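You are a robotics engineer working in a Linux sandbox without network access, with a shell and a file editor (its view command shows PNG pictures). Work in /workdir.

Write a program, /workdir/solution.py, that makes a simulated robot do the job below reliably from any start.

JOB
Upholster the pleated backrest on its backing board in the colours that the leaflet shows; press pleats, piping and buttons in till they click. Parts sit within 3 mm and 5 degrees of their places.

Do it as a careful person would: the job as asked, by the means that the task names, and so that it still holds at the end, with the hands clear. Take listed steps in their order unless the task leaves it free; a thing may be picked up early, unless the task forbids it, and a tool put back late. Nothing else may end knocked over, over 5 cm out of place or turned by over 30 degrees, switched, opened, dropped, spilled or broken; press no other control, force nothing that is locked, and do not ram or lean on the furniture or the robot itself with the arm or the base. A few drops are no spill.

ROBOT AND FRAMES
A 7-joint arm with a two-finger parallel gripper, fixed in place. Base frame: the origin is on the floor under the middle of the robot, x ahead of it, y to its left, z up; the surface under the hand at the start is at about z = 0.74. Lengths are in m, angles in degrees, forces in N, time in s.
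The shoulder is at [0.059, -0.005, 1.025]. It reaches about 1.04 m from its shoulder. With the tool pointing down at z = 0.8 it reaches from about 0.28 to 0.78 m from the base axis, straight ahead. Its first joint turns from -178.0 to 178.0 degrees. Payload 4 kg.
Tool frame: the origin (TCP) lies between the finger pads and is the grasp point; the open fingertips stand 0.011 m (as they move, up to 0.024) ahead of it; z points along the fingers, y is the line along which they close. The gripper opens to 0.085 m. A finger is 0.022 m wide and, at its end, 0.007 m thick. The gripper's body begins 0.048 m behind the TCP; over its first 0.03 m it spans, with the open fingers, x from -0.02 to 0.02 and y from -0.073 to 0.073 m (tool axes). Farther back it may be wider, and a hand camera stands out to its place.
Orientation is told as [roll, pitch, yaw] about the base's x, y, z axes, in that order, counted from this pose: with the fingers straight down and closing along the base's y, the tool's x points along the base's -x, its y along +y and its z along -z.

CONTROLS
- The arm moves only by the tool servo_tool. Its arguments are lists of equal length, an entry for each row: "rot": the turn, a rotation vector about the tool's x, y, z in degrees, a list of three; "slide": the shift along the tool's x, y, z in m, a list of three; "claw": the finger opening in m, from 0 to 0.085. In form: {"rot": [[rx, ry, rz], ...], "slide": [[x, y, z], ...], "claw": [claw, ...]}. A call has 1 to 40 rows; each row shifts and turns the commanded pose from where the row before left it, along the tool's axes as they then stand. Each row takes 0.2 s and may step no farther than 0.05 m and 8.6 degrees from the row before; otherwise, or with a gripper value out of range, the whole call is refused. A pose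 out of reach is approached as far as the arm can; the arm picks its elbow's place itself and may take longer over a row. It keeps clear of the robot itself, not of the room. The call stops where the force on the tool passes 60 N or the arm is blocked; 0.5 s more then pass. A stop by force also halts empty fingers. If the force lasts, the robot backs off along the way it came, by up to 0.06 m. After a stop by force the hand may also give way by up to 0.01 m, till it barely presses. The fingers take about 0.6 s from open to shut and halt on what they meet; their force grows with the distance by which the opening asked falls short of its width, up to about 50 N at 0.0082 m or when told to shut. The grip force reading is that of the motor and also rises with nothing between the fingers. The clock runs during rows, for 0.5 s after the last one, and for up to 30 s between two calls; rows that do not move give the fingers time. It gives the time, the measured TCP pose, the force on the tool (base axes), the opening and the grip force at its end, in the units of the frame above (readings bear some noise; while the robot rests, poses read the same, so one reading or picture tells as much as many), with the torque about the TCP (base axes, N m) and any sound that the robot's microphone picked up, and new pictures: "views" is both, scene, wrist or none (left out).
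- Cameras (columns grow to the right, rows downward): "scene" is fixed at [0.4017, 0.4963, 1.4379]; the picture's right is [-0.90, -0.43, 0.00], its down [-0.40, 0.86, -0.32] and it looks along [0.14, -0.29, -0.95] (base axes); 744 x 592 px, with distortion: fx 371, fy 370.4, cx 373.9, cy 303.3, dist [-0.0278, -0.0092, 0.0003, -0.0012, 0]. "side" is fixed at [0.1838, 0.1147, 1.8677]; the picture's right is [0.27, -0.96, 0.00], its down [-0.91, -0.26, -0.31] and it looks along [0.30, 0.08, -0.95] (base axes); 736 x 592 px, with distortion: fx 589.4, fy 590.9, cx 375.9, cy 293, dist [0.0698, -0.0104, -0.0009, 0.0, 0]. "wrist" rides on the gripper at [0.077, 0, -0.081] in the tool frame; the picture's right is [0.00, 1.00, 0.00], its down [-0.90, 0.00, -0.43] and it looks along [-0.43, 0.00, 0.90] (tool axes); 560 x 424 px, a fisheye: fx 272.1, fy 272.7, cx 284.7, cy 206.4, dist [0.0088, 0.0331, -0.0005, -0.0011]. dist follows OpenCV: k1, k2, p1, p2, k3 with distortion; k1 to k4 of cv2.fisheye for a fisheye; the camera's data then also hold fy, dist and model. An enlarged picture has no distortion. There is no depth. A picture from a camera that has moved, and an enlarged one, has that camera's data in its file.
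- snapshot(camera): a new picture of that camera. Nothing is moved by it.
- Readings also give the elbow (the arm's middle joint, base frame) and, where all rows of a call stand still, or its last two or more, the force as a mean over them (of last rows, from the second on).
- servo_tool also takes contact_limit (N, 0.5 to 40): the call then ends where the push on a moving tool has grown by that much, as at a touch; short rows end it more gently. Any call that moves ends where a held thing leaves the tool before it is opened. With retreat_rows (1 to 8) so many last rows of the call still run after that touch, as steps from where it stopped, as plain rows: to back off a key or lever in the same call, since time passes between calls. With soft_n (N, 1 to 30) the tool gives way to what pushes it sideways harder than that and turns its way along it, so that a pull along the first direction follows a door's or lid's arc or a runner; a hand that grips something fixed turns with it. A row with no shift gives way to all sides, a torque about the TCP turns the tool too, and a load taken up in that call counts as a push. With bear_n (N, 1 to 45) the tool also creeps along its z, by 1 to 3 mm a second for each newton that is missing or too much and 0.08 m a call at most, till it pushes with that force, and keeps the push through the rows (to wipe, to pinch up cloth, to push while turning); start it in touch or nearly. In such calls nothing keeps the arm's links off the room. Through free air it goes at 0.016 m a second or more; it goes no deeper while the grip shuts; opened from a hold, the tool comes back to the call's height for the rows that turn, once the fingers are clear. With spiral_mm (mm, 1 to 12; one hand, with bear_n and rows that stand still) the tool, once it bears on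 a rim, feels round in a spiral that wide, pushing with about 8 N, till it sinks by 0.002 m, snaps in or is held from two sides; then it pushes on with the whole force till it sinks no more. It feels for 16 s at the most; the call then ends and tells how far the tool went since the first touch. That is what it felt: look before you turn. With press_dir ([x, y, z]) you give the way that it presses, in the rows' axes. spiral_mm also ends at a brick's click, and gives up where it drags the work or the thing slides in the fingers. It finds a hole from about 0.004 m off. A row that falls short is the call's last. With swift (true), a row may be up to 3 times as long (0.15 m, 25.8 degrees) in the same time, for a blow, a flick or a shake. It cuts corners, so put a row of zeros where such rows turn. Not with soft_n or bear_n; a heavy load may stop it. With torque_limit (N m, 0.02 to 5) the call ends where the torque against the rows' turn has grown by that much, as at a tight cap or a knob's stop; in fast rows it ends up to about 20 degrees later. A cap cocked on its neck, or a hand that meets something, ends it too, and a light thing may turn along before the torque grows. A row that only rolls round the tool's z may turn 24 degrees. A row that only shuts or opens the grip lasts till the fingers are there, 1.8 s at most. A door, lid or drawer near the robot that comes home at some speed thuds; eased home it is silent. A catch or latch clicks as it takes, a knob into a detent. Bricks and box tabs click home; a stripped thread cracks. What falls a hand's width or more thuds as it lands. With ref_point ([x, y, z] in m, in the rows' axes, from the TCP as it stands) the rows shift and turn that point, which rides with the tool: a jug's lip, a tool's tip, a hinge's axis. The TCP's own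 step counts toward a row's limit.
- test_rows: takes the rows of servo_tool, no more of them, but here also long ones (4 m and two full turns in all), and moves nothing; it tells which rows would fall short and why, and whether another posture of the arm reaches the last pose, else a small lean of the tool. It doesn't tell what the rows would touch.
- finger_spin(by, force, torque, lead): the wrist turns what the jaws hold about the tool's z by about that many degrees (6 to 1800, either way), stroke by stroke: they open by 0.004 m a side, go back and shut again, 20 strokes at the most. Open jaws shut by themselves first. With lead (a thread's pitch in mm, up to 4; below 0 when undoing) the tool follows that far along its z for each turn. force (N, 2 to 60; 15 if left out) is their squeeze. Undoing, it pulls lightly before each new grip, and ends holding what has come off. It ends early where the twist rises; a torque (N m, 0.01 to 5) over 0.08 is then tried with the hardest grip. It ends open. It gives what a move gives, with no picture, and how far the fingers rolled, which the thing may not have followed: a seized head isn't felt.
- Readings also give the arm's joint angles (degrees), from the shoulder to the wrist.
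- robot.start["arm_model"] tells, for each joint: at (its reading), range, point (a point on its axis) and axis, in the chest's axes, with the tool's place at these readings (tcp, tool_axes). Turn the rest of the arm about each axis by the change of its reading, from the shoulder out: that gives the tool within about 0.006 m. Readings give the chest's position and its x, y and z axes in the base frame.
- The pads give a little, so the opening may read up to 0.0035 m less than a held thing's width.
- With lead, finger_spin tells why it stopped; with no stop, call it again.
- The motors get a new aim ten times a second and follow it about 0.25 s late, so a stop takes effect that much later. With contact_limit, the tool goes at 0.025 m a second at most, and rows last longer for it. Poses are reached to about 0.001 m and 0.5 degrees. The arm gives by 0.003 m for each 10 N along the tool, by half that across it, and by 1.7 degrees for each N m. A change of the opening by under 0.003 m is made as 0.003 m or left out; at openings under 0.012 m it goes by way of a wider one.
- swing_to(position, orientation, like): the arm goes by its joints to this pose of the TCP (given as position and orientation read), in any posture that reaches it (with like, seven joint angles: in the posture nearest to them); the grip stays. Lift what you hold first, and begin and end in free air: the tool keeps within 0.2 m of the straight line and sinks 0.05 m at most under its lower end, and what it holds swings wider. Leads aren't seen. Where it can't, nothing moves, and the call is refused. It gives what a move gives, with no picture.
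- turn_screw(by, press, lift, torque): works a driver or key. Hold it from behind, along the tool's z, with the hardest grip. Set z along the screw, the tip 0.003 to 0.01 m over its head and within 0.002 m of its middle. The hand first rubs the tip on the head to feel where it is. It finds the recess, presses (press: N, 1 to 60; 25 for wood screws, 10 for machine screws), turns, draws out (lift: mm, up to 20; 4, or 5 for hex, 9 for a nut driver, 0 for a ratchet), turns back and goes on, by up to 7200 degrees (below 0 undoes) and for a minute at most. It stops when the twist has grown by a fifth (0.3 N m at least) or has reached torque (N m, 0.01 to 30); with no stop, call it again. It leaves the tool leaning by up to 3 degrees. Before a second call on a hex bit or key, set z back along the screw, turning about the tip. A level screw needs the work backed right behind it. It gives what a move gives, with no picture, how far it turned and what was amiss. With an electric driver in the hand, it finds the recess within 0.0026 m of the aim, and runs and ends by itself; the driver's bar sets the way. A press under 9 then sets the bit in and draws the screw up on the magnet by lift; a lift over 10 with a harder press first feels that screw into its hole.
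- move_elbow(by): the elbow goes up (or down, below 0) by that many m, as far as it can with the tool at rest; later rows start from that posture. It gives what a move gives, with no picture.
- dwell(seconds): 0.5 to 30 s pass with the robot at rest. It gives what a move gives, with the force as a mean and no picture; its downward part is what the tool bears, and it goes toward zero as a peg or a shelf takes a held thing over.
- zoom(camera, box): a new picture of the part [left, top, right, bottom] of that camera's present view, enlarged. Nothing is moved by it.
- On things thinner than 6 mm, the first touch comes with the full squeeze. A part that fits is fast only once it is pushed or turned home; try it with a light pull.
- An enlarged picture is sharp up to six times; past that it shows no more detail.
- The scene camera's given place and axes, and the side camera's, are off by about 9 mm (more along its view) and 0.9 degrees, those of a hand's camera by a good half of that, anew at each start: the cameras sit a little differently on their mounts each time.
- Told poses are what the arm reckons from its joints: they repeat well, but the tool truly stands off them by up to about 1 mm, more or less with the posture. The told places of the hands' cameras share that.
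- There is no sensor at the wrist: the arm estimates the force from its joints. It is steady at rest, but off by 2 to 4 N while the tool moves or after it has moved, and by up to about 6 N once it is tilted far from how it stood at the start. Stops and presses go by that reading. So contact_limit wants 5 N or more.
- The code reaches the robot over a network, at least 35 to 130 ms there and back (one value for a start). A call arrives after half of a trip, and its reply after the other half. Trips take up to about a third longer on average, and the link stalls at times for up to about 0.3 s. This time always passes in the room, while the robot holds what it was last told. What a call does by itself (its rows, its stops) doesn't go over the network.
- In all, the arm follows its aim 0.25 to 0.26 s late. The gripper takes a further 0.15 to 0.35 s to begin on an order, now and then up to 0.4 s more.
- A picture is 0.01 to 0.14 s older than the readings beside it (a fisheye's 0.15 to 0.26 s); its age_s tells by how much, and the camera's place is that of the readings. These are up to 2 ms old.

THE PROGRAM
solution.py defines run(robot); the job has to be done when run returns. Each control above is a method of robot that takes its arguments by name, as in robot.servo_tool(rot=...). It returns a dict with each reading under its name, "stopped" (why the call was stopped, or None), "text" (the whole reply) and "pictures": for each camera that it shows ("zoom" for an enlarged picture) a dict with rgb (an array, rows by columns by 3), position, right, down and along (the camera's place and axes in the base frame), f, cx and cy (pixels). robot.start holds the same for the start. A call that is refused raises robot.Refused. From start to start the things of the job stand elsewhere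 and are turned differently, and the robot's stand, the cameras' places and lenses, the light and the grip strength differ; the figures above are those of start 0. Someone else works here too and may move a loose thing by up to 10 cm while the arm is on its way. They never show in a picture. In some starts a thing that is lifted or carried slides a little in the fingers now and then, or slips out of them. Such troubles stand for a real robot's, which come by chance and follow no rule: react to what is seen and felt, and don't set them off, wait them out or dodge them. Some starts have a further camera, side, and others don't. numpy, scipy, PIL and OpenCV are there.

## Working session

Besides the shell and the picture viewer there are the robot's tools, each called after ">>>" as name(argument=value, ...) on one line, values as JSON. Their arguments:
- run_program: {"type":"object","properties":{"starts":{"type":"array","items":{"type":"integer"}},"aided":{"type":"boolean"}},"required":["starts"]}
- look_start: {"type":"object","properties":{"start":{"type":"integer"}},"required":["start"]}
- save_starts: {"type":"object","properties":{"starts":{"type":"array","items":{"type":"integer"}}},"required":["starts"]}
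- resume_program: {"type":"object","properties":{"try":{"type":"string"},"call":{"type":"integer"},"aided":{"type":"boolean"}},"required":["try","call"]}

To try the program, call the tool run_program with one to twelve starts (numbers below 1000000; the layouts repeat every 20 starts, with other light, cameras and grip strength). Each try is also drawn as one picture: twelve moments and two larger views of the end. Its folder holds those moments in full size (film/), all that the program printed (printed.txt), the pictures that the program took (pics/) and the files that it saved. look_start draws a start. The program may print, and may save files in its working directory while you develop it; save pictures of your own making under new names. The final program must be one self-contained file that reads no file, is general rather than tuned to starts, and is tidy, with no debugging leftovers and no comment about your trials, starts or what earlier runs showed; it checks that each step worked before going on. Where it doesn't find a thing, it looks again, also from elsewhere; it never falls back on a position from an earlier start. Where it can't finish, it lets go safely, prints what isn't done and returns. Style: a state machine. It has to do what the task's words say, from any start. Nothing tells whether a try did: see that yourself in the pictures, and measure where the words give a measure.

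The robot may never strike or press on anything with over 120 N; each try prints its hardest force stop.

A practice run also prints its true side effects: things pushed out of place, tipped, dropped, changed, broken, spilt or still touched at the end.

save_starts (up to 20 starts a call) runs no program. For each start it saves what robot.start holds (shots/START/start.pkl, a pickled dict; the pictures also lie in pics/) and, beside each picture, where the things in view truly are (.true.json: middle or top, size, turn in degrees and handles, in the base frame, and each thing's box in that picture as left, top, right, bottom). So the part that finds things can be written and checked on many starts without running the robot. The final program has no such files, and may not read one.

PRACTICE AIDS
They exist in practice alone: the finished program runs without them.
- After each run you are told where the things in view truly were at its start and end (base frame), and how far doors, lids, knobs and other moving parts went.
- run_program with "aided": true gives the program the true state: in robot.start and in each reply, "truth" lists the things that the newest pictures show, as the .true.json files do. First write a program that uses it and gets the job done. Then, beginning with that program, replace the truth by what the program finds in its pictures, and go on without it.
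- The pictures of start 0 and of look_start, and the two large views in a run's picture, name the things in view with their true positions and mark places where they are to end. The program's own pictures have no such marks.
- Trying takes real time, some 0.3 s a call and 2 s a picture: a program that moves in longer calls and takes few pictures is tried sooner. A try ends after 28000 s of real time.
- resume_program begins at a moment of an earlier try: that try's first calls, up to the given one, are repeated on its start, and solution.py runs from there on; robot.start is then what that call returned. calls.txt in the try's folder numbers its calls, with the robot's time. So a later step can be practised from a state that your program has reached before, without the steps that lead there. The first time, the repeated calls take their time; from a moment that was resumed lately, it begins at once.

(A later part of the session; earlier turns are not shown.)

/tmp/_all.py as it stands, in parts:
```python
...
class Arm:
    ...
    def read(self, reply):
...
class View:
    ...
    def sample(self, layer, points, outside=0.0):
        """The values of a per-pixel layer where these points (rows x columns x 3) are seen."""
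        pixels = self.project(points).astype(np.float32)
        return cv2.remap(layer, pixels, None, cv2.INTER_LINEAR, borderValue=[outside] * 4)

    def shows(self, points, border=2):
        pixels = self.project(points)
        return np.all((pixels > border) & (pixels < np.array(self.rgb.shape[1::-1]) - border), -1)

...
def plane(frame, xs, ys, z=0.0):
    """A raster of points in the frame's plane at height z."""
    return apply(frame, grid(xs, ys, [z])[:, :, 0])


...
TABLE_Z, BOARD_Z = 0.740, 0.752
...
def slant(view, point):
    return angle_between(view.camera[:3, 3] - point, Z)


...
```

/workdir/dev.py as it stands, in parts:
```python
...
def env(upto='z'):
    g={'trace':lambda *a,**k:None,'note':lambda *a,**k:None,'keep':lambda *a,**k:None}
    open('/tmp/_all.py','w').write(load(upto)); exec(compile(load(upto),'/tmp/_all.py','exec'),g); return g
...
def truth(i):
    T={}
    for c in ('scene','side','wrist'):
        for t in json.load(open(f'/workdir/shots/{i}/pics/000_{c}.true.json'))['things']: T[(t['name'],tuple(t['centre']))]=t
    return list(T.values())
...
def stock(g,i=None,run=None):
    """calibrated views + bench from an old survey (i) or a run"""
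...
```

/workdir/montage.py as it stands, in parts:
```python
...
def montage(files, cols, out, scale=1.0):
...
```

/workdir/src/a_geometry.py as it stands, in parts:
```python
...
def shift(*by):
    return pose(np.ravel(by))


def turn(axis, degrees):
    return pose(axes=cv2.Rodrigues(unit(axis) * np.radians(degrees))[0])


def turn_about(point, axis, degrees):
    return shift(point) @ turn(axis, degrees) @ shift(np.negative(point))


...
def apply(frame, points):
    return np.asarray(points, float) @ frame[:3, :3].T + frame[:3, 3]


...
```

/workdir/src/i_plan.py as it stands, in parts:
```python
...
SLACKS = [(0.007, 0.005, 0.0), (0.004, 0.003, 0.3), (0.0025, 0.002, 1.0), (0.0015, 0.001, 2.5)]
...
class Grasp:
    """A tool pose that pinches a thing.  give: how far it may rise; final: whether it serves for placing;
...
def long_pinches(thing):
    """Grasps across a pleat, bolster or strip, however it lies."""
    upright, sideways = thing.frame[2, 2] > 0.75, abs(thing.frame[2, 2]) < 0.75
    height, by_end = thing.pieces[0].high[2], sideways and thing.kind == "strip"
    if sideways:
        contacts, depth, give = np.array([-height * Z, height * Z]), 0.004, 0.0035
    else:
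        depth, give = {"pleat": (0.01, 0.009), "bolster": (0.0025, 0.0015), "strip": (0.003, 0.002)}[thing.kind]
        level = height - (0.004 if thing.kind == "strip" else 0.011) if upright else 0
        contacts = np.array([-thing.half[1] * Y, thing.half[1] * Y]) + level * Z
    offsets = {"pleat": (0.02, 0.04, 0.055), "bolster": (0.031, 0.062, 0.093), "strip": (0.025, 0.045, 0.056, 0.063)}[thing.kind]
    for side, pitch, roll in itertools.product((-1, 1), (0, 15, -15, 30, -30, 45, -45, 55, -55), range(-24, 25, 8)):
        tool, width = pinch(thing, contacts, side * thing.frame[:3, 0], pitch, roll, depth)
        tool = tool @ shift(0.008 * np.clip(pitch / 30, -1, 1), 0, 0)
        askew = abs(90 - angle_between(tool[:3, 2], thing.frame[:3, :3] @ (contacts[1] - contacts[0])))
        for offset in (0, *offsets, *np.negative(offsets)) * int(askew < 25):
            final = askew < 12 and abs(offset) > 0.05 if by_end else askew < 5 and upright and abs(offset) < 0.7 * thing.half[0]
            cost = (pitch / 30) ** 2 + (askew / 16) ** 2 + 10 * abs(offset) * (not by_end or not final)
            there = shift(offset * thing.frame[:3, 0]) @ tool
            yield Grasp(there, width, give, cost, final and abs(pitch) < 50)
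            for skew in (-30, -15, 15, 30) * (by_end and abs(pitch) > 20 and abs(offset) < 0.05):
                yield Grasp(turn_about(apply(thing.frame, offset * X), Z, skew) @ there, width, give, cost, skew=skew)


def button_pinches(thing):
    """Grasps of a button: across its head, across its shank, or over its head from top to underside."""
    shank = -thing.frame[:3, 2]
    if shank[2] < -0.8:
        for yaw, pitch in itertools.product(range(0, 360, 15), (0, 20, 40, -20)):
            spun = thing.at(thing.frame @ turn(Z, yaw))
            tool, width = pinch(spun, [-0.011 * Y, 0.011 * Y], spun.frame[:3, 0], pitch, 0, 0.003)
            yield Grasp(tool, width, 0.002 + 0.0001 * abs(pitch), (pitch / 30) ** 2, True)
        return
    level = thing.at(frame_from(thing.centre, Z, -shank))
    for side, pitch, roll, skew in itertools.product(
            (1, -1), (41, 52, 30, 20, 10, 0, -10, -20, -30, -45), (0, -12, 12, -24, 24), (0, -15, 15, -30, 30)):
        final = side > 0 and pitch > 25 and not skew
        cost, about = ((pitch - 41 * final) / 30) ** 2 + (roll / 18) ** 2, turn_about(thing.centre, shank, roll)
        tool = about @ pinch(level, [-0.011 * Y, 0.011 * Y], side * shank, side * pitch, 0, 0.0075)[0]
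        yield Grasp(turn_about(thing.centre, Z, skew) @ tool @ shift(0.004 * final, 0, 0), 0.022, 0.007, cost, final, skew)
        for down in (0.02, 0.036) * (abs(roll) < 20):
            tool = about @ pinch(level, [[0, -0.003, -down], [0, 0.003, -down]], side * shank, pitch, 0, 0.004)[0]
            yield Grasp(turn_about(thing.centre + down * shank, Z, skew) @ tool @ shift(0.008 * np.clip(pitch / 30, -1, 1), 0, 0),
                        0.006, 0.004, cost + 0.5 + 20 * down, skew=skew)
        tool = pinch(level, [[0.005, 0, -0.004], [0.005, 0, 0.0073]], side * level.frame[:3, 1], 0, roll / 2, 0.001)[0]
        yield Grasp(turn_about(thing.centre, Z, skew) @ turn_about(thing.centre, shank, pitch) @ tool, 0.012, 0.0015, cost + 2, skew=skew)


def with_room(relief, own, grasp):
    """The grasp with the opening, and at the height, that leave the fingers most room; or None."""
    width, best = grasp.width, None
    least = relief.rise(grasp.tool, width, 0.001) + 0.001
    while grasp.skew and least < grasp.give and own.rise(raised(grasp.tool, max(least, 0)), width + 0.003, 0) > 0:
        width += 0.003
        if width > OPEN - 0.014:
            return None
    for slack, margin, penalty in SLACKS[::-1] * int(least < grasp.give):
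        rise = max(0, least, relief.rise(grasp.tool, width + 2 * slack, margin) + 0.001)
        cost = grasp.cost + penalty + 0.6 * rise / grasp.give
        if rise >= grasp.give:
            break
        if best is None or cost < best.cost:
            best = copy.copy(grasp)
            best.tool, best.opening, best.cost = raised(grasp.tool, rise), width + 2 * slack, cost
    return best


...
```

```bash
cd /workdir && cat devtools.py build.py mock.py montage.py; ls runs | tail -8; ls v | head -80
```

```text
import pickle as _pk, os as _os
_LOG=[]; _N=[0]
def _w(s):
    with open('log.txt','a') as f: f.write(s+'\n')
def trace(arm,o):
    t=[l for l in o['text'].split('\n') if not l.startswith(('clock','position','orient','wrist_f','ft_t','finger_g','gripper_f','joint','elbow','chest'))]
    _w(f"   > t{o['clock']} {o['position']} {o['orientation']} F{o['wrist_force']} gap {o['finger_gap']} q{[round(x) for x in o['joint angles']]} {' | '.join(t)[:160]}")
def note(*a):
    with np.printoptions(precision=4,suppress=True,linewidth=200): _w(' '.join(str(x) for x in a))
def keep(name,thing):
    _N[0]+=1
    with open(f'k{_N[0]:03d}_{name}.pkl','wb') as f: _pk.dump(thing,f)
import sys,glob,re
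# build.py final | dev [upto] [extra.py]
mode=sys.argv[1]; upto=sys.argv[2] if len(sys.argv)>2 else 'z'
code=''.join(open(f).read() for f in sorted(glob.glob('src/*.py')) if f.split('/')[-1][0]<=upto)
if mode=='final':
    code=''.join(l for l in code.splitlines(True) if not l.rstrip().endswith('# DEV')).rstrip()+'\n'
else:
    code+=open('devtools.py').read()
    for f in sys.argv[3:]: code+=open(f).read()
open('solution.py','w').write(code); compile(code,'solution.py','exec'); print(len(code.splitlines()),'lines')
import numpy as np, pickle, sys, runpy
from scipy.spatial.transform import Rotation
class Mock:
    class Refused(Exception): pass
    def __init__(s,g,i):
        s.g=g; s.start=pickle.load(open(f'/workdir/shots/{i}/start.pkl','rb')); s.k=g['Kinematics'](s.start); s.q=np.radians(s.start['joint angles']); s.T=s.k.forward(s.q)[0]; s.gap=.085; s.t=0; s.n=0
    def out(s,**k):
        s.n+=1
        return dict(position=s.T[:3,3].tolist(),orientation=Rotation.from_matrix(s.T[:3,:3]@s.g['TOOL_DOWN']).as_euler('xyz',degrees=True).tolist(),wrist_force=[0,0,0],finger_gap=s.gap,stopped=None,text='',clock=s.t,**{'joint angles':np.degrees(s.q).tolist()},**k)
    def servo_tool(s,rot,slide,claw,**k):
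        assert len(rot)<=40
        for r,l in zip(rot,slide):
            assert np.linalg.norm(r)<=8.6 and np.linalg.norm(l)<=.05
            s.T=s.T@s.g['nudge'](np.r_[l,np.radians(r)]); q=s.k.follow(s.T,s.q); s.t+=.2
            if q is None: print('unreachable')
            else: s.q=q
        s.gap=claw[-1]; s.t+=.5; return s.out()
    def swing_to(s,position,orientation,like): s.q=np.radians(like); s.T=s.k.forward(s.q)[0]; print('swing'); return s.out()
    def snapshot(s,camera): return s.out(pictures={camera:s.start['pictures'][camera]})
    def zoom(s,camera,box): return s.out(pictures={'zoom':s.start['pictures'][camera]})
if __name__=='__main__':
    import os,time; g=runpy.run_path('/workdir/solution.py'); os.makedirs('/tmp/m',exist_ok=True); os.chdir('/tmp/m')
    for i in map(int,sys.argv[1:]):
        t=time.time(); m=Mock(g,i)
        try: g['run'](m)
        except g['Trouble'] as e: print(e)
        print(i,'robot s',round(m.t),'calls',m.n,'cpu',round(time.time()-t,1))
import sys, cv2, numpy as np
def montage(files, cols, out, scale=1.0):
    ims=[cv2.imread(f) if isinstance(f,str) else f for f in files]
    ims=[cv2.resize(i,None,fx=scale,fy=scale,interpolation=cv2.INTER_AREA if scale<1 else cv2.INTER_CUBIC) for i in ims]
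    h=max(i.shape[0] for i in ims); w=max(i.shape[1] for i in ims)
    rows=(len(ims)+cols-1)//cols
    M=np.zeros((rows*h,cols*w,3),np.uint8)
    for k,i in enumerate(ims):
        r,c=divmod(k,cols); M[r*h:r*h+i.shape[0],c*w:c*w+i.shape[1]]=i
    cv2.imwrite(out,M)
if __name__=='__main__':
    montage(sys.argv[4:],int(sys.argv[2]),sys.argv[1],float(sys.argv[3]))
015_start19
016_start0
016_start1
016_start11
017_start13
017_start14
018_start13
018_start14
ba.pkl
bench_0.pkl
bench_018_start13.pkl
bench_018_start14.pkl
bench_1.pkl
bench_10.pkl
bench_11.pkl
bench_12.pkl
bench_13.pkl
bench_14.pkl
bench_15.pkl
bench_16.pkl
bench_17.pkl
bench_18.pkl
bench_19.pkl
bench_2.pkl
bench_3.pkl
bench_4.pkl
bench_5.pkl
bench_6.pkl
bench_7.pkl
bench_8.pkl
bench_9.pkl
bench_syn_start0.pkl
bench_syn_start1.pkl
bench_syn_start10.pkl
bench_syn_start11.pkl
bench_syn_start12.pkl
bench_syn_start13.pkl
bench_syn_start14.pkl
bench_syn_start15.pkl
bench_syn_start16.pkl
bench_syn_start17.pkl
bench_syn_start18.pkl
bench_syn_start19.pkl
bench_syn_start2.pkl
bench_syn_start3.pkl
bench_syn_start4.pkl
bench_syn_start5.pkl
bench_syn_start6.pkl
bench_syn_start7.pkl
bench_syn_start8.pkl
bench_syn_start9.pkl
cal.pkl
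cal0.pkl
cal1.pkl
m1.png
m2.png
o.png
r.png
things.pkl
things0.pkl
things10.pkl
w.png
w2.png
```

View /workdir/start0/pics/000_scene.png

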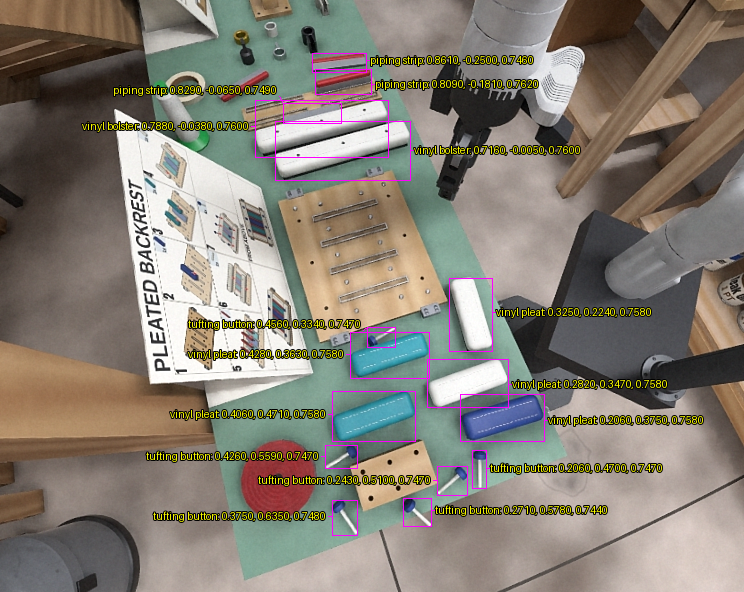

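```bash
cd /workdir && python3 - <<'E'
import re
s=open('src/i_plan.py').read()
s=s.replace('''        for offset in (0, *offsets, *np.negative(offsets)) * int(askew < 25):
''','''        if askew >= 25:
            continue
        for offset in (0, *offsets, *np.negative(offsets)):
''')
s=s.replace('''            for skew in (-30, -15, 15, 30) * (by_end and abs(pitch) > 20 and abs(offset) < 0.05):
                yield Grasp(turn_about(apply(thing.frame, offset * X), Z, skew) @ there, width, give, cost, skew=skew)
''','''            if by_end and abs(pitch) > 20 and abs(offset) < 0.05:
                for skew in (-30, -15, 15, 30):
                    yield Grasp(turn_about(apply(thing.frame, offset * X), Z, skew) @ there, width, give, cost, skew=skew)
''')
s=s.replace("for down in (0.02, 0.036) * (abs(roll) < 20):","for down in (0.02, 0.036) if abs(roll) < 20 else ():")
s=s.replace('''    for slack, margin, penalty in SLACKS[::-1] * int(least < grasp.give):
''','''    for slack, margin, penalty in SLACKS[::-1] if least < grasp.give else ():
''')
open('src/i_plan.py','w').write(s)
E
export OMP_NUM_THREADS=1
(timeout 560 python3 t15.py $(seq 0 9) > /tmp/a.txt 2>&1 &) ; timeout 560 python3 t15.py $(seq 10 19) > /tmp/b.txt 2>&1; sleep 20; cat /tmp/a.txt /tmp/b.txt
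```

```text
0 16s ...... <s w33s-15 c2.4> {129,-515 PUSH None} {-4,-360 PUSH None}..... <b w6s0 c1.4> <b w6s-15 c1.9> <b w12s0 c2.1>
1 12s ...... s2.6 s3.8 <s w33s15 c2.2>.... b2.7 <b w22s0 c0.3> <b w22s0 c0.4> <b w6s0 c3.1>
2 9s ........ <25,-497 w33s-30 c4.3>..... b3.6 <b w22s-15 c1.9> {171,214 PUSH None}
3 16s ........ <84,-496 w33s-30 c4.4>... <b w22s0 c0.5> <b w22s0 c1.3> <b w12s0 c2.5> <b w6s-15 c2.9> <124,365 w12s-15 c5.7> {124,365 PUSH None}
4 15s ........ {31,-460 PUSH (1.2, '111,-460')}... <b w22s-15 c0.9> <b w6s0 c0.9> <b w6s0 c1.5> <b w6s0 c1.7> <b w12s15 c3.4>
5 10s ............... <b w22s0 c0.0> <b w12s0 c2.0>
6 10s ............ b3.9 b3.9 <b w22s0 c0.3> <b w12s0 c2.1> <215,263 w12s-15 c4.7>
7 11s .............. <b w22s0 c0.3> <b w6s15 c2.1> <b w12s0 c3.0>
8 12s ....... <s w33s15 c2.2> <s w33s15 c3.7>... b2.5 b3.6 <b w22s15 c1.5> <b w12s0 c2.2> <b w12s0 c2.4>
9 11s .. <p w46s0 c1.9>.......... b4.7 <b w12s15 c3.1> <b w12s-15 c3.4> {68,461 PUSH None}
10 15s .. <p w44s0 c1.9>.... <s w33s0 c1.6> <100,-481 w33s-30 c5.8> {100,-481 PUSH (6.2, '99,-471')}...... <b w22s0 c0.6> <b w22s0 c0.8>
11 12s ...... s2.5 s3.5 <s w33s0 c2.0>..... <b w22s0 c0.4> <b w22s0 c0.4> <b w6s0 c1.5>
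12 12s ....... s2.5 {160,-352 PUSH (7.0, '198,-422')}.... b4.0 <b w22s0 c2.0> <b w12s0 c2.3> <111,365 w12s-15 c4.2>
13 10s ........ <97,-522 w33s-30 c4.6>..... b5.2 <b w12s0 c2.8> <212,274 w22s15 c4.1>
14 15s ........ <172,-416 w33s15 c5.1> {172,-416 PUSH (2.4, '182,-416')}.... <b w22s0 c1.0> <b w6s0 c2.1> <b w6s0 c2.4> <b w12s0 c2.6>
15 10s ....... <s w33s0 c1.5>.... b4.9 <b w6s0 c1.8> <b w6s0 c1.9> <b w12s0 c2.9>
16 13s ........ {-63,-461 PUSH (0.9, '-143,-462')}.... <b w22s0 c1.4> <b w6s0 c1.7> <b w12s15 c3.6> {150,441 PUSH None}
17 9s ........ <s w33s0 c0.8>..... b3.4 <b w6s0 c0.9> <b w12s0 c2.0>
18 15s ........... b4.7 <b w22s0 c0.1> <b w22s-15 c1.3> <b w12s0 c2.3> <202,280 w22s-15 c4.1> <165,431 w12s30 c5.4> {165,431 PUSH None}
19 10s ........ <s w33s-15 c3.5>... b3.4 b4.0 b5.9 <b w6s0 c2.4> <b w6s0 c2.4>
```

```bash
cd /workdir && cat t18.py t19.py; export OMP_NUM_THREADS=1; python3 t18.py 0,129,-515 0,-4,-360 2,171,214 9,68,461 16,150,441 3,124,365 18,165,431 12,160,-352
```

```text
import dev,pickle,sys,time
globals().update(dev.env('i')); from montage import montage
ims=[]
for spec in sys.argv[1:]:
    a,u,v=spec.split(','); i=int(a.split('start')[-1])%20; bench=dev.load_bench(globals(),a); arm=dev.arm_of(globals(),i)
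    t=min(bench.loose,key=lambda t:np.linalg.norm(apply(inverse(bench.frame),t.centre)[:2]*1000-[float(u),float(v)]))
    bench.loose=[x for x in bench.loose if x.kind!='pleat' and (t.kind!='button' or x.kind=='button')]
    d=(arm.model.shoulder-t.centre)*[1,1,0]
    im=dev.relief_pic(globals(),bench,[(t.centre+np.arange(.03,.11,.01)[:,None]*unit(d),(255,255,255))]); c=(np.array(RASTER)-((apply(inverse(bench.frame),t.centre)[:2]-ORIGIN)*1000)).astype(int)
    im=np.pad(im,((130,130),(130,130),(0,0)))[c[0]:c[0]+260,c[1]:c[1]+260].copy(); im[:2]=255; im[:,:2]=255
    cv2.putText(im,f'{i} r={np.linalg.norm(d):.2f}',(5,250),0,.6,(255,255,255),2); ims.append(im)
montage(ims,7,'v/w.png')
# synthetic benches: old fits + true buttons + clutter of a new survey
import dev,pickle,json
globals().update(dev.env('i'))
ref=pickle.load(open('v/bench_018_start14.pkl','rb'))
for i in range(20):
    d=pickle.load(open(f'v/bench_{i}.pkl','rb')); g=d['ground'].copy(); g[104:]=.74; g[(g>.815)]=.74; g[110:]=ref['ground'][110:]; g[104:110,200:]=ref['ground'][104:110,200:]
    th=[x for x in d['things'] if x[0] not in('button','pleat')]; T=dev.truth(i)
    for t in T:
        if 'button' in t['name']:
            old=[x for x in d['things'] if x[0]=='button' and np.linalg.norm(apply(x[2],[0,0,-.022])-t['centre'])<.005]
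            if old: th.append(old[0]); continue
            f=shift(t['centre'])@turn(Z,t['yaw']+180*int(__import__('sys').argv[1]))@turn(Y,t['tilt'])@shift(0,0,.022); th.append(('button','blue',f,1))
    th+=[x for x in d['things'] if x[0]=='pleat']
    pickle.dump(dict(frame=d['frame'],table=ref['table'],ground=g,things=th),open(f'v/bench_syn_start{i}.pkl','wb'))
    if i<2:
        for t in T:
            if 'button' in t['name']:
                old=[x for x in d['things'] if x[0]=='button' and np.linalg.norm(apply(x[2],[0,0,-.022])-t['centre'])<.005]
                if old: print(t['yaw'],round(heading(old[0][2][:3,2])),end='; ')
```

```bash
cd /workdir && export OMP_NUM_THREADS=1; sed -i "s/a,u,v=spec.split(',');/a,u,v=spec.split(','); a=a if '_' in a else 'syn_start'+a;/; s/montage(ims,7/montage(ims,4/" t18.py; python3 t18.py 0,129,-515 0,-4,-360 2,171,214 9,68,461 16,150,441 3,124,365 18,165,431 12,160,-352
```

```text
(no output)
```

View /workdir/v/w.png

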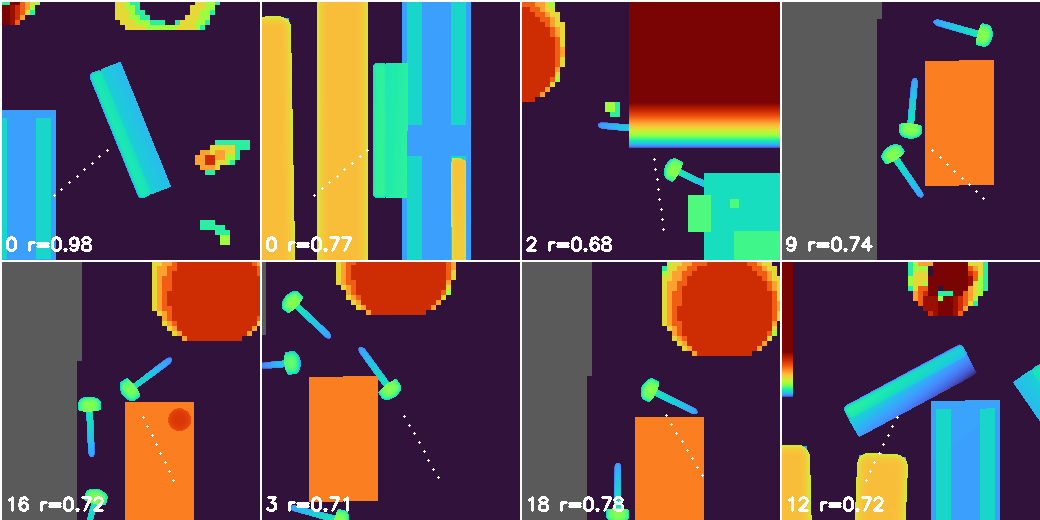

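```bash
cd /workdir && export OMP_NUM_THREADS=1; cat > t20.py <<'E'
import dev,pickle,sys
globals().update(dev.env('i')); from montage import montage
ims=[]
for spec in sys.argv[1:]:
    a,u,v=spec.split(','); i=int(a); S,V,bench=dev.stock(globals(),i)
    p=apply(bench.frame,[float(u)/1000,float(v)/1000,0])
    W=sorted([w for w in V if w.shows(p[None]).all()],key=lambda w:slant(w,p))[:2]
    for w in W:
        s=np.arange(.09,-.09,-.0007); im=w.sample(w.rgb,plane(bench.frame@shift(float(u)/1000,float(v)/1000,0),s,s,-.005))
        im=np.ascontiguousarray(np.uint8(np.clip(im[...,::-1],0,255))); cv2.putText(im,a,(5,20),0,.7,(0,0,255),2); ims.append(im)
montage(ims,4,'v/w.png')
E
python3 t20.py 2,171,214 9,68,461 16,150,441 0,129,-515 0,-4,-360 18,165,431; python3 -c "
import dev
for t in dev.truth(2):
    if 'button' in t['name']: print(t['name'],t['centre'],t['yaw'],t['tilt'])
print(set(t['name'] for t in dev.truth(2)))"
```

```text
tufting button [0.111, 0.398, 0.747] -59.0 81
tufting button [0.231, 0.25, 0.747] -75.0 81
tufting button [0.461, 0.555, 0.747] -50.0 81
tufting button [0.299, 0.296, 0.754] 127.0 97
tufting button [0.471, 0.473, 0.748] 110.0 80
tufting button [0.16, 0.47, 0.748] 13.0 80
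{'vinyl pleat', 'piping strip', 'vinyl bolster', 'tufting button'}
```

View /workdir/v/w.png

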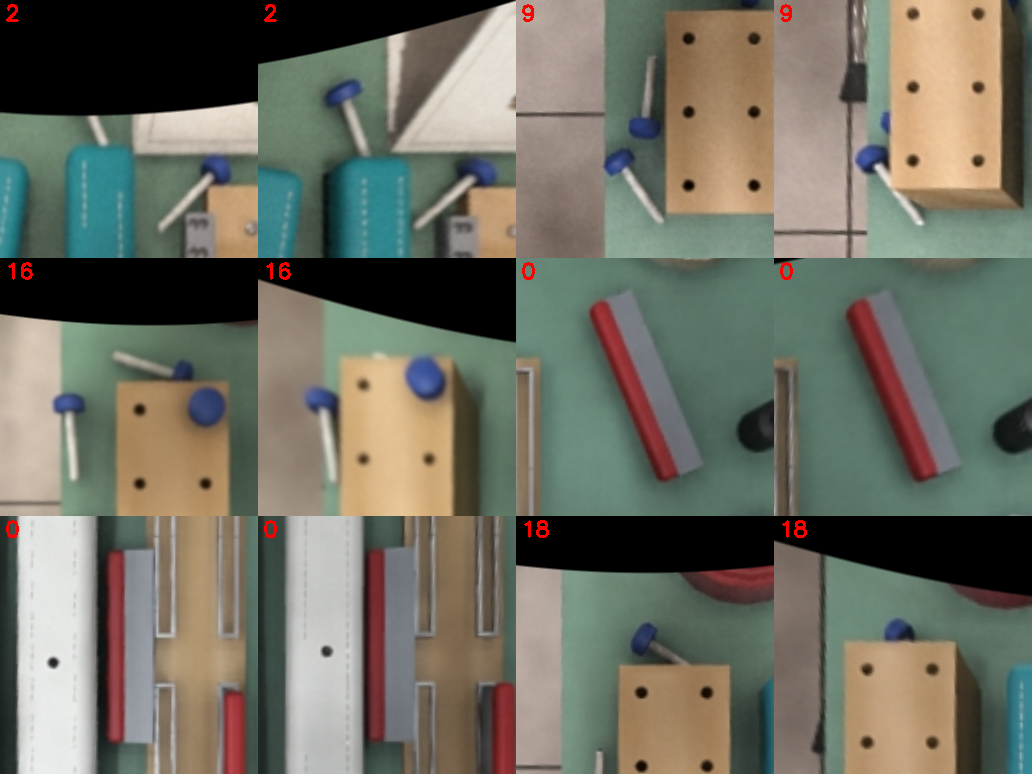

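```bash
cd /workdir && export OMP_NUM_THREADS=1; cat > t21.py <<'E'
import dev,pickle,sys
globals().update(dev.env('i')); from montage import montage
ims=[]
for run in ('018_start13','018_start14'):
    S,V,bench=dev.stock(globals(),run=run)
    w=[v for t,v in S if t=='leaflet'][0]
    card=bench.frame@shift(0.153,0,TABLE_Z-BOARD_Z)@turn(Y,-60)
    im=w.sample(w.rgb,plane(card,np.arange(.12,0,-.0004),np.arange(0.0,-.2,-.0004)))
    ims+=[np.uint8(w.rgb[...,::-1]),np.uint8(im[...,::-1])]
montage(ims,2,'v/w.png',.8)
E
python3 t21.py
```

```text
(no output)
```

View /workdir/v/w.png

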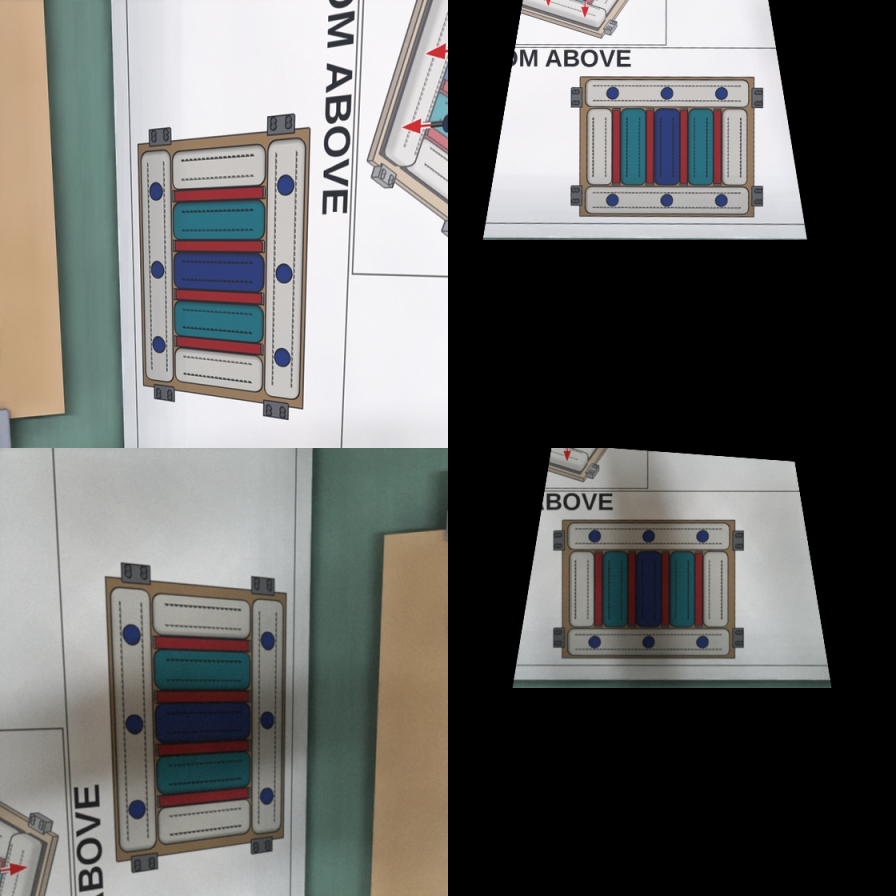

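```bash
cd /workdir && ls runs/010_start7 runs/011_start7 | head -30; for r in 010 011; do f=$(ls runs/${r}_start7/*.py | head -1); echo == $f; sed -n '/^def run/,$p' $f | cut -c1-220; done; sed -n '/^def run/,$p' exp_button.py | cut -c1-200
```

```text
runs/010_start7:
calls.txt
film
film.png
pics
printed.txt
solution.py

runs/011_start7:
calls.txt
film
film.png
pics
printed.txt
solution.py
== runs/010_start7/solution.py
def run(robot):
    robot.start.setdefault('arm_model',{'at': [-0.14, 26.79, 34.92, 75.47, -15.09, 82.34, -145.8], 'range': [[-175.0, 175.0], [-126.0, 126.0], [-175.0, 175.0], [2.0, 145.0], [-175.0, 175.0], [-117.0, 117.0], [-175.0, 175
    B=np.array([0.495,-0.0195]); v=-0.0945
    c=np.array([0.346,-0.535,0.746]); w=np.array([0.438,0.899,0]); e=np.array([0.899,-0.438,0]); n=np.array([0,0,1.])
    R=np.array([-e,w,-n]).T
    p=c-0.064*e; p[2]=0.741+tipz(0.033)
    a.swing([p[0],p[1],0.86],R); a.go(p+[0,0,0.02],R,claw=0.05); a.go(p,R,contact_limit=6); a.still(0.0,tag='grip'); a.go([p[0],p[1],0.88],R,tag='up'); a.zoom(100,(285,300))
    ph=np.radians(33); e=np.array([1.,0,0]); w=np.array([0,np.sin(ph),np.cos(ph)]); n=np.cross(e,w); R=np.array([-e,w,-n]).T
    fb=np.array([B[0]-0.067-0.027,B[1]+v+0.003,0.774])+0.004*n
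    p=fb+0.0165*w+0.0173*n+0.003*e
    a.swing([p[0],p[1],0.9],rpy2R([0,0,0+180]) if 0 else R,tag='over'); a.go(p+0.03*w,R,tag='above'); a.go(p,R,contact_limit=6,n=3,tag='in'); a.ext('scene',p+[0.03,0,0],45); a.zoom(150,(285,260))
    a.go(p+0.004*w,R,claw=0.045,tag='open'); a.go(a.p-0.022*e,R,contact_limit=8,tag='out'); a.ext('scene',p+[0.03,0,0],45);a.zoom(150,(285,260))
    a.go(a.p+[0,0,0.08],R)
    R=rpy2R([0,0,180]); a.swing([B[0]-0.06,B[1]+v,0.87],R); a.zoom(150)
    t=np.array([B[0]-0.067-0.027+0.011,B[1]+v,0.778+tipz(0.013)])
    a.go(t+[0,0,0.03],R,claw=0.055); a.go(t,R,contact_limit=6); a.still(0.0,tag='grip'); a.zoom(150)
== runs/011_start7/solution.py
def run(robot):
    robot.start.setdefault('arm_model',{'at': [-0.14, 26.79, 34.92, 75.47, -15.09, 82.34, -145.8], 'range': [[-175.0, 175.0], [-126.0, 126.0], [-175.0, 175.0], [2.0, 145.0], [-175.0, 175.0], [-117.0, 117.0], [-175.0, 175
    B=np.array([0.495,-0.0195]); v=-0.0945
    R=rpy2R([0,0,180]); y=B[1]+v
    a.still(0.025); a.go(a.p+[-0.032,0,0],R); a.still(0.0)
    a.go([B[0]-0.067-0.011,y,0.781+0.0238],R,contact_limit=8,tag='push'); a.go(a.p+[-0.003,0,0.03],R); a.go([B[0],y,0.84],R); a.zoom(150)
    a.go([B[0],y,0.80],R,contact_limit=5,n=10,tag='touch'); a.still(n=5,bear_n=40,tag='press'); a.go([B[0],y,0.87],R,claw=0.07)
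    R=rpy2R([0,0,182]); z=0.780-0.014+tipz(0.05)
    a.swing([0.468,-0.253,0.87],R); a.zoom(170); a.go([0.468,-0.253,z],R); a.still(0.0,tag='grip'); a.go([0.468,-0.253,0.87],R,tag='up'); a.zoom(190)
    R=rpy2R([0,0,90]); t=B+[-0.1,0]
    a.swing([*t,0.87],R); a.go([*t,z+0.03],R); a.zoom(190); a.go([*t,z+0.008],R,contact_limit=6,n=5,tag='touch'); a.still(0.054,tag='open'); a.go([*t,0.85],R); a.still(0.0)
    t2=t+[0,0.05]; a.go([*t2,0.83],R); a.go([*t2,0.80],R,contact_limit=6,n=5,tag='touch'); a.still(n=5,bear_n=30,tag='press'); a.go([*t2,0.87],R,claw=0.04); a.zoom(190)
def run(robot):
    robot.start.setdefault('arm_model',{'at': [-0.14, 26.79, 34.92, 75.47, -15.09, 82.34, -145.8], 'range': [[-175.0, 175.0], [-126.0, 126.0], [-175.0, 175.0], [2.0, 145.0], [-175.0, 175.0], [-117.0, 
    B=np.array([0.495,-0.0195]); v=-0.0945
    a.claw=0.04
    H=np.array([0.3838,0.2289,0.751]); ah=np.array([-0.9006,-0.4346,0]); up=np.array([0,0,1.]); ax=ah*np.cos(np.radians(9))-up*np.sin(np.radians(9))
    t=np.radians(40); z=ah*np.sin(t)-up*np.cos(t); x=ah*np.cos(t)+up*np.sin(t); R=np.array([x,np.cross(z,x),z]).T
    g=np.array([-0.004,0,0.016]); p=H-R@g
    a.swing(p+[0,0,0.1],R,tag='over'); a.go(p-0.03*z,R,claw=0.036); a.zoom(90,(285,240)); a.go(p,R,contact_limit=6,n=3); a.still(0.0,tag='grip'); a.go(p+[0,0,0.12],R,tag='up'); a.zoom(90,(285,240))
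    at=R.T@ax; tip=g+0.055*at; be=np.arctan2(at[0],at[2]); print(np.degrees(be))
    d=np.array([0,1.,0]); z=d*np.sin(be)-up*np.cos(be); x=-d*np.cos(be)-up*np.sin(be); R=np.array([x,np.cross(z,x),z]).T
    hole=np.array([0.3955,-0.0197,0.792]); p=hole-R@tip
    a.swing(p+[0,0,0.05],R,tag='over'); a.go(p+[0,0,0.006],R); a.zoom(90,(285,240)); a.ext('scene',hole+[0,0,0.03],35)
    a.go(p-[0,0,0.03],R,contact_limit=6,n=8,tag='in'); a.zoom(90,(285,240)); a.still(0.036); a.go(a.p-0.04*z,R); a.zoom(90,(285,240))
    R=rpy2R([0,0,90]); a.swing(hole+[0,0,0.09],R); a.still(0.0); a.go(hole+[0,0,0.02],R,contact_limit=6,n=8,tag='touch'); a.still(n=5,bear_n=40,tag='press'); a.go(hole+[0,0,0.08],R,claw=0.04); a.zoom(
```

```bash
cd /workdir && ls runs/012_start7/pics/*.png; python3 montage.py v/w.png 3 0.6 $(ls runs/012_start7/pics/*zoom*.png | tail -7 | head -6)
```

```text
runs/012_start7/pics/115_zoom.png
runs/012_start7/pics/119_zoom.png
runs/012_start7/pics/123_zoom.png
runs/012_start7/pics/127_zoom.png
runs/012_start7/pics/128_scene.png
runs/012_start7/pics/129_zoom.png
runs/012_start7/pics/131_zoom.png
runs/012_start7/pics/134_zoom.png
runs/012_start7/pics/141_zoom.png
```

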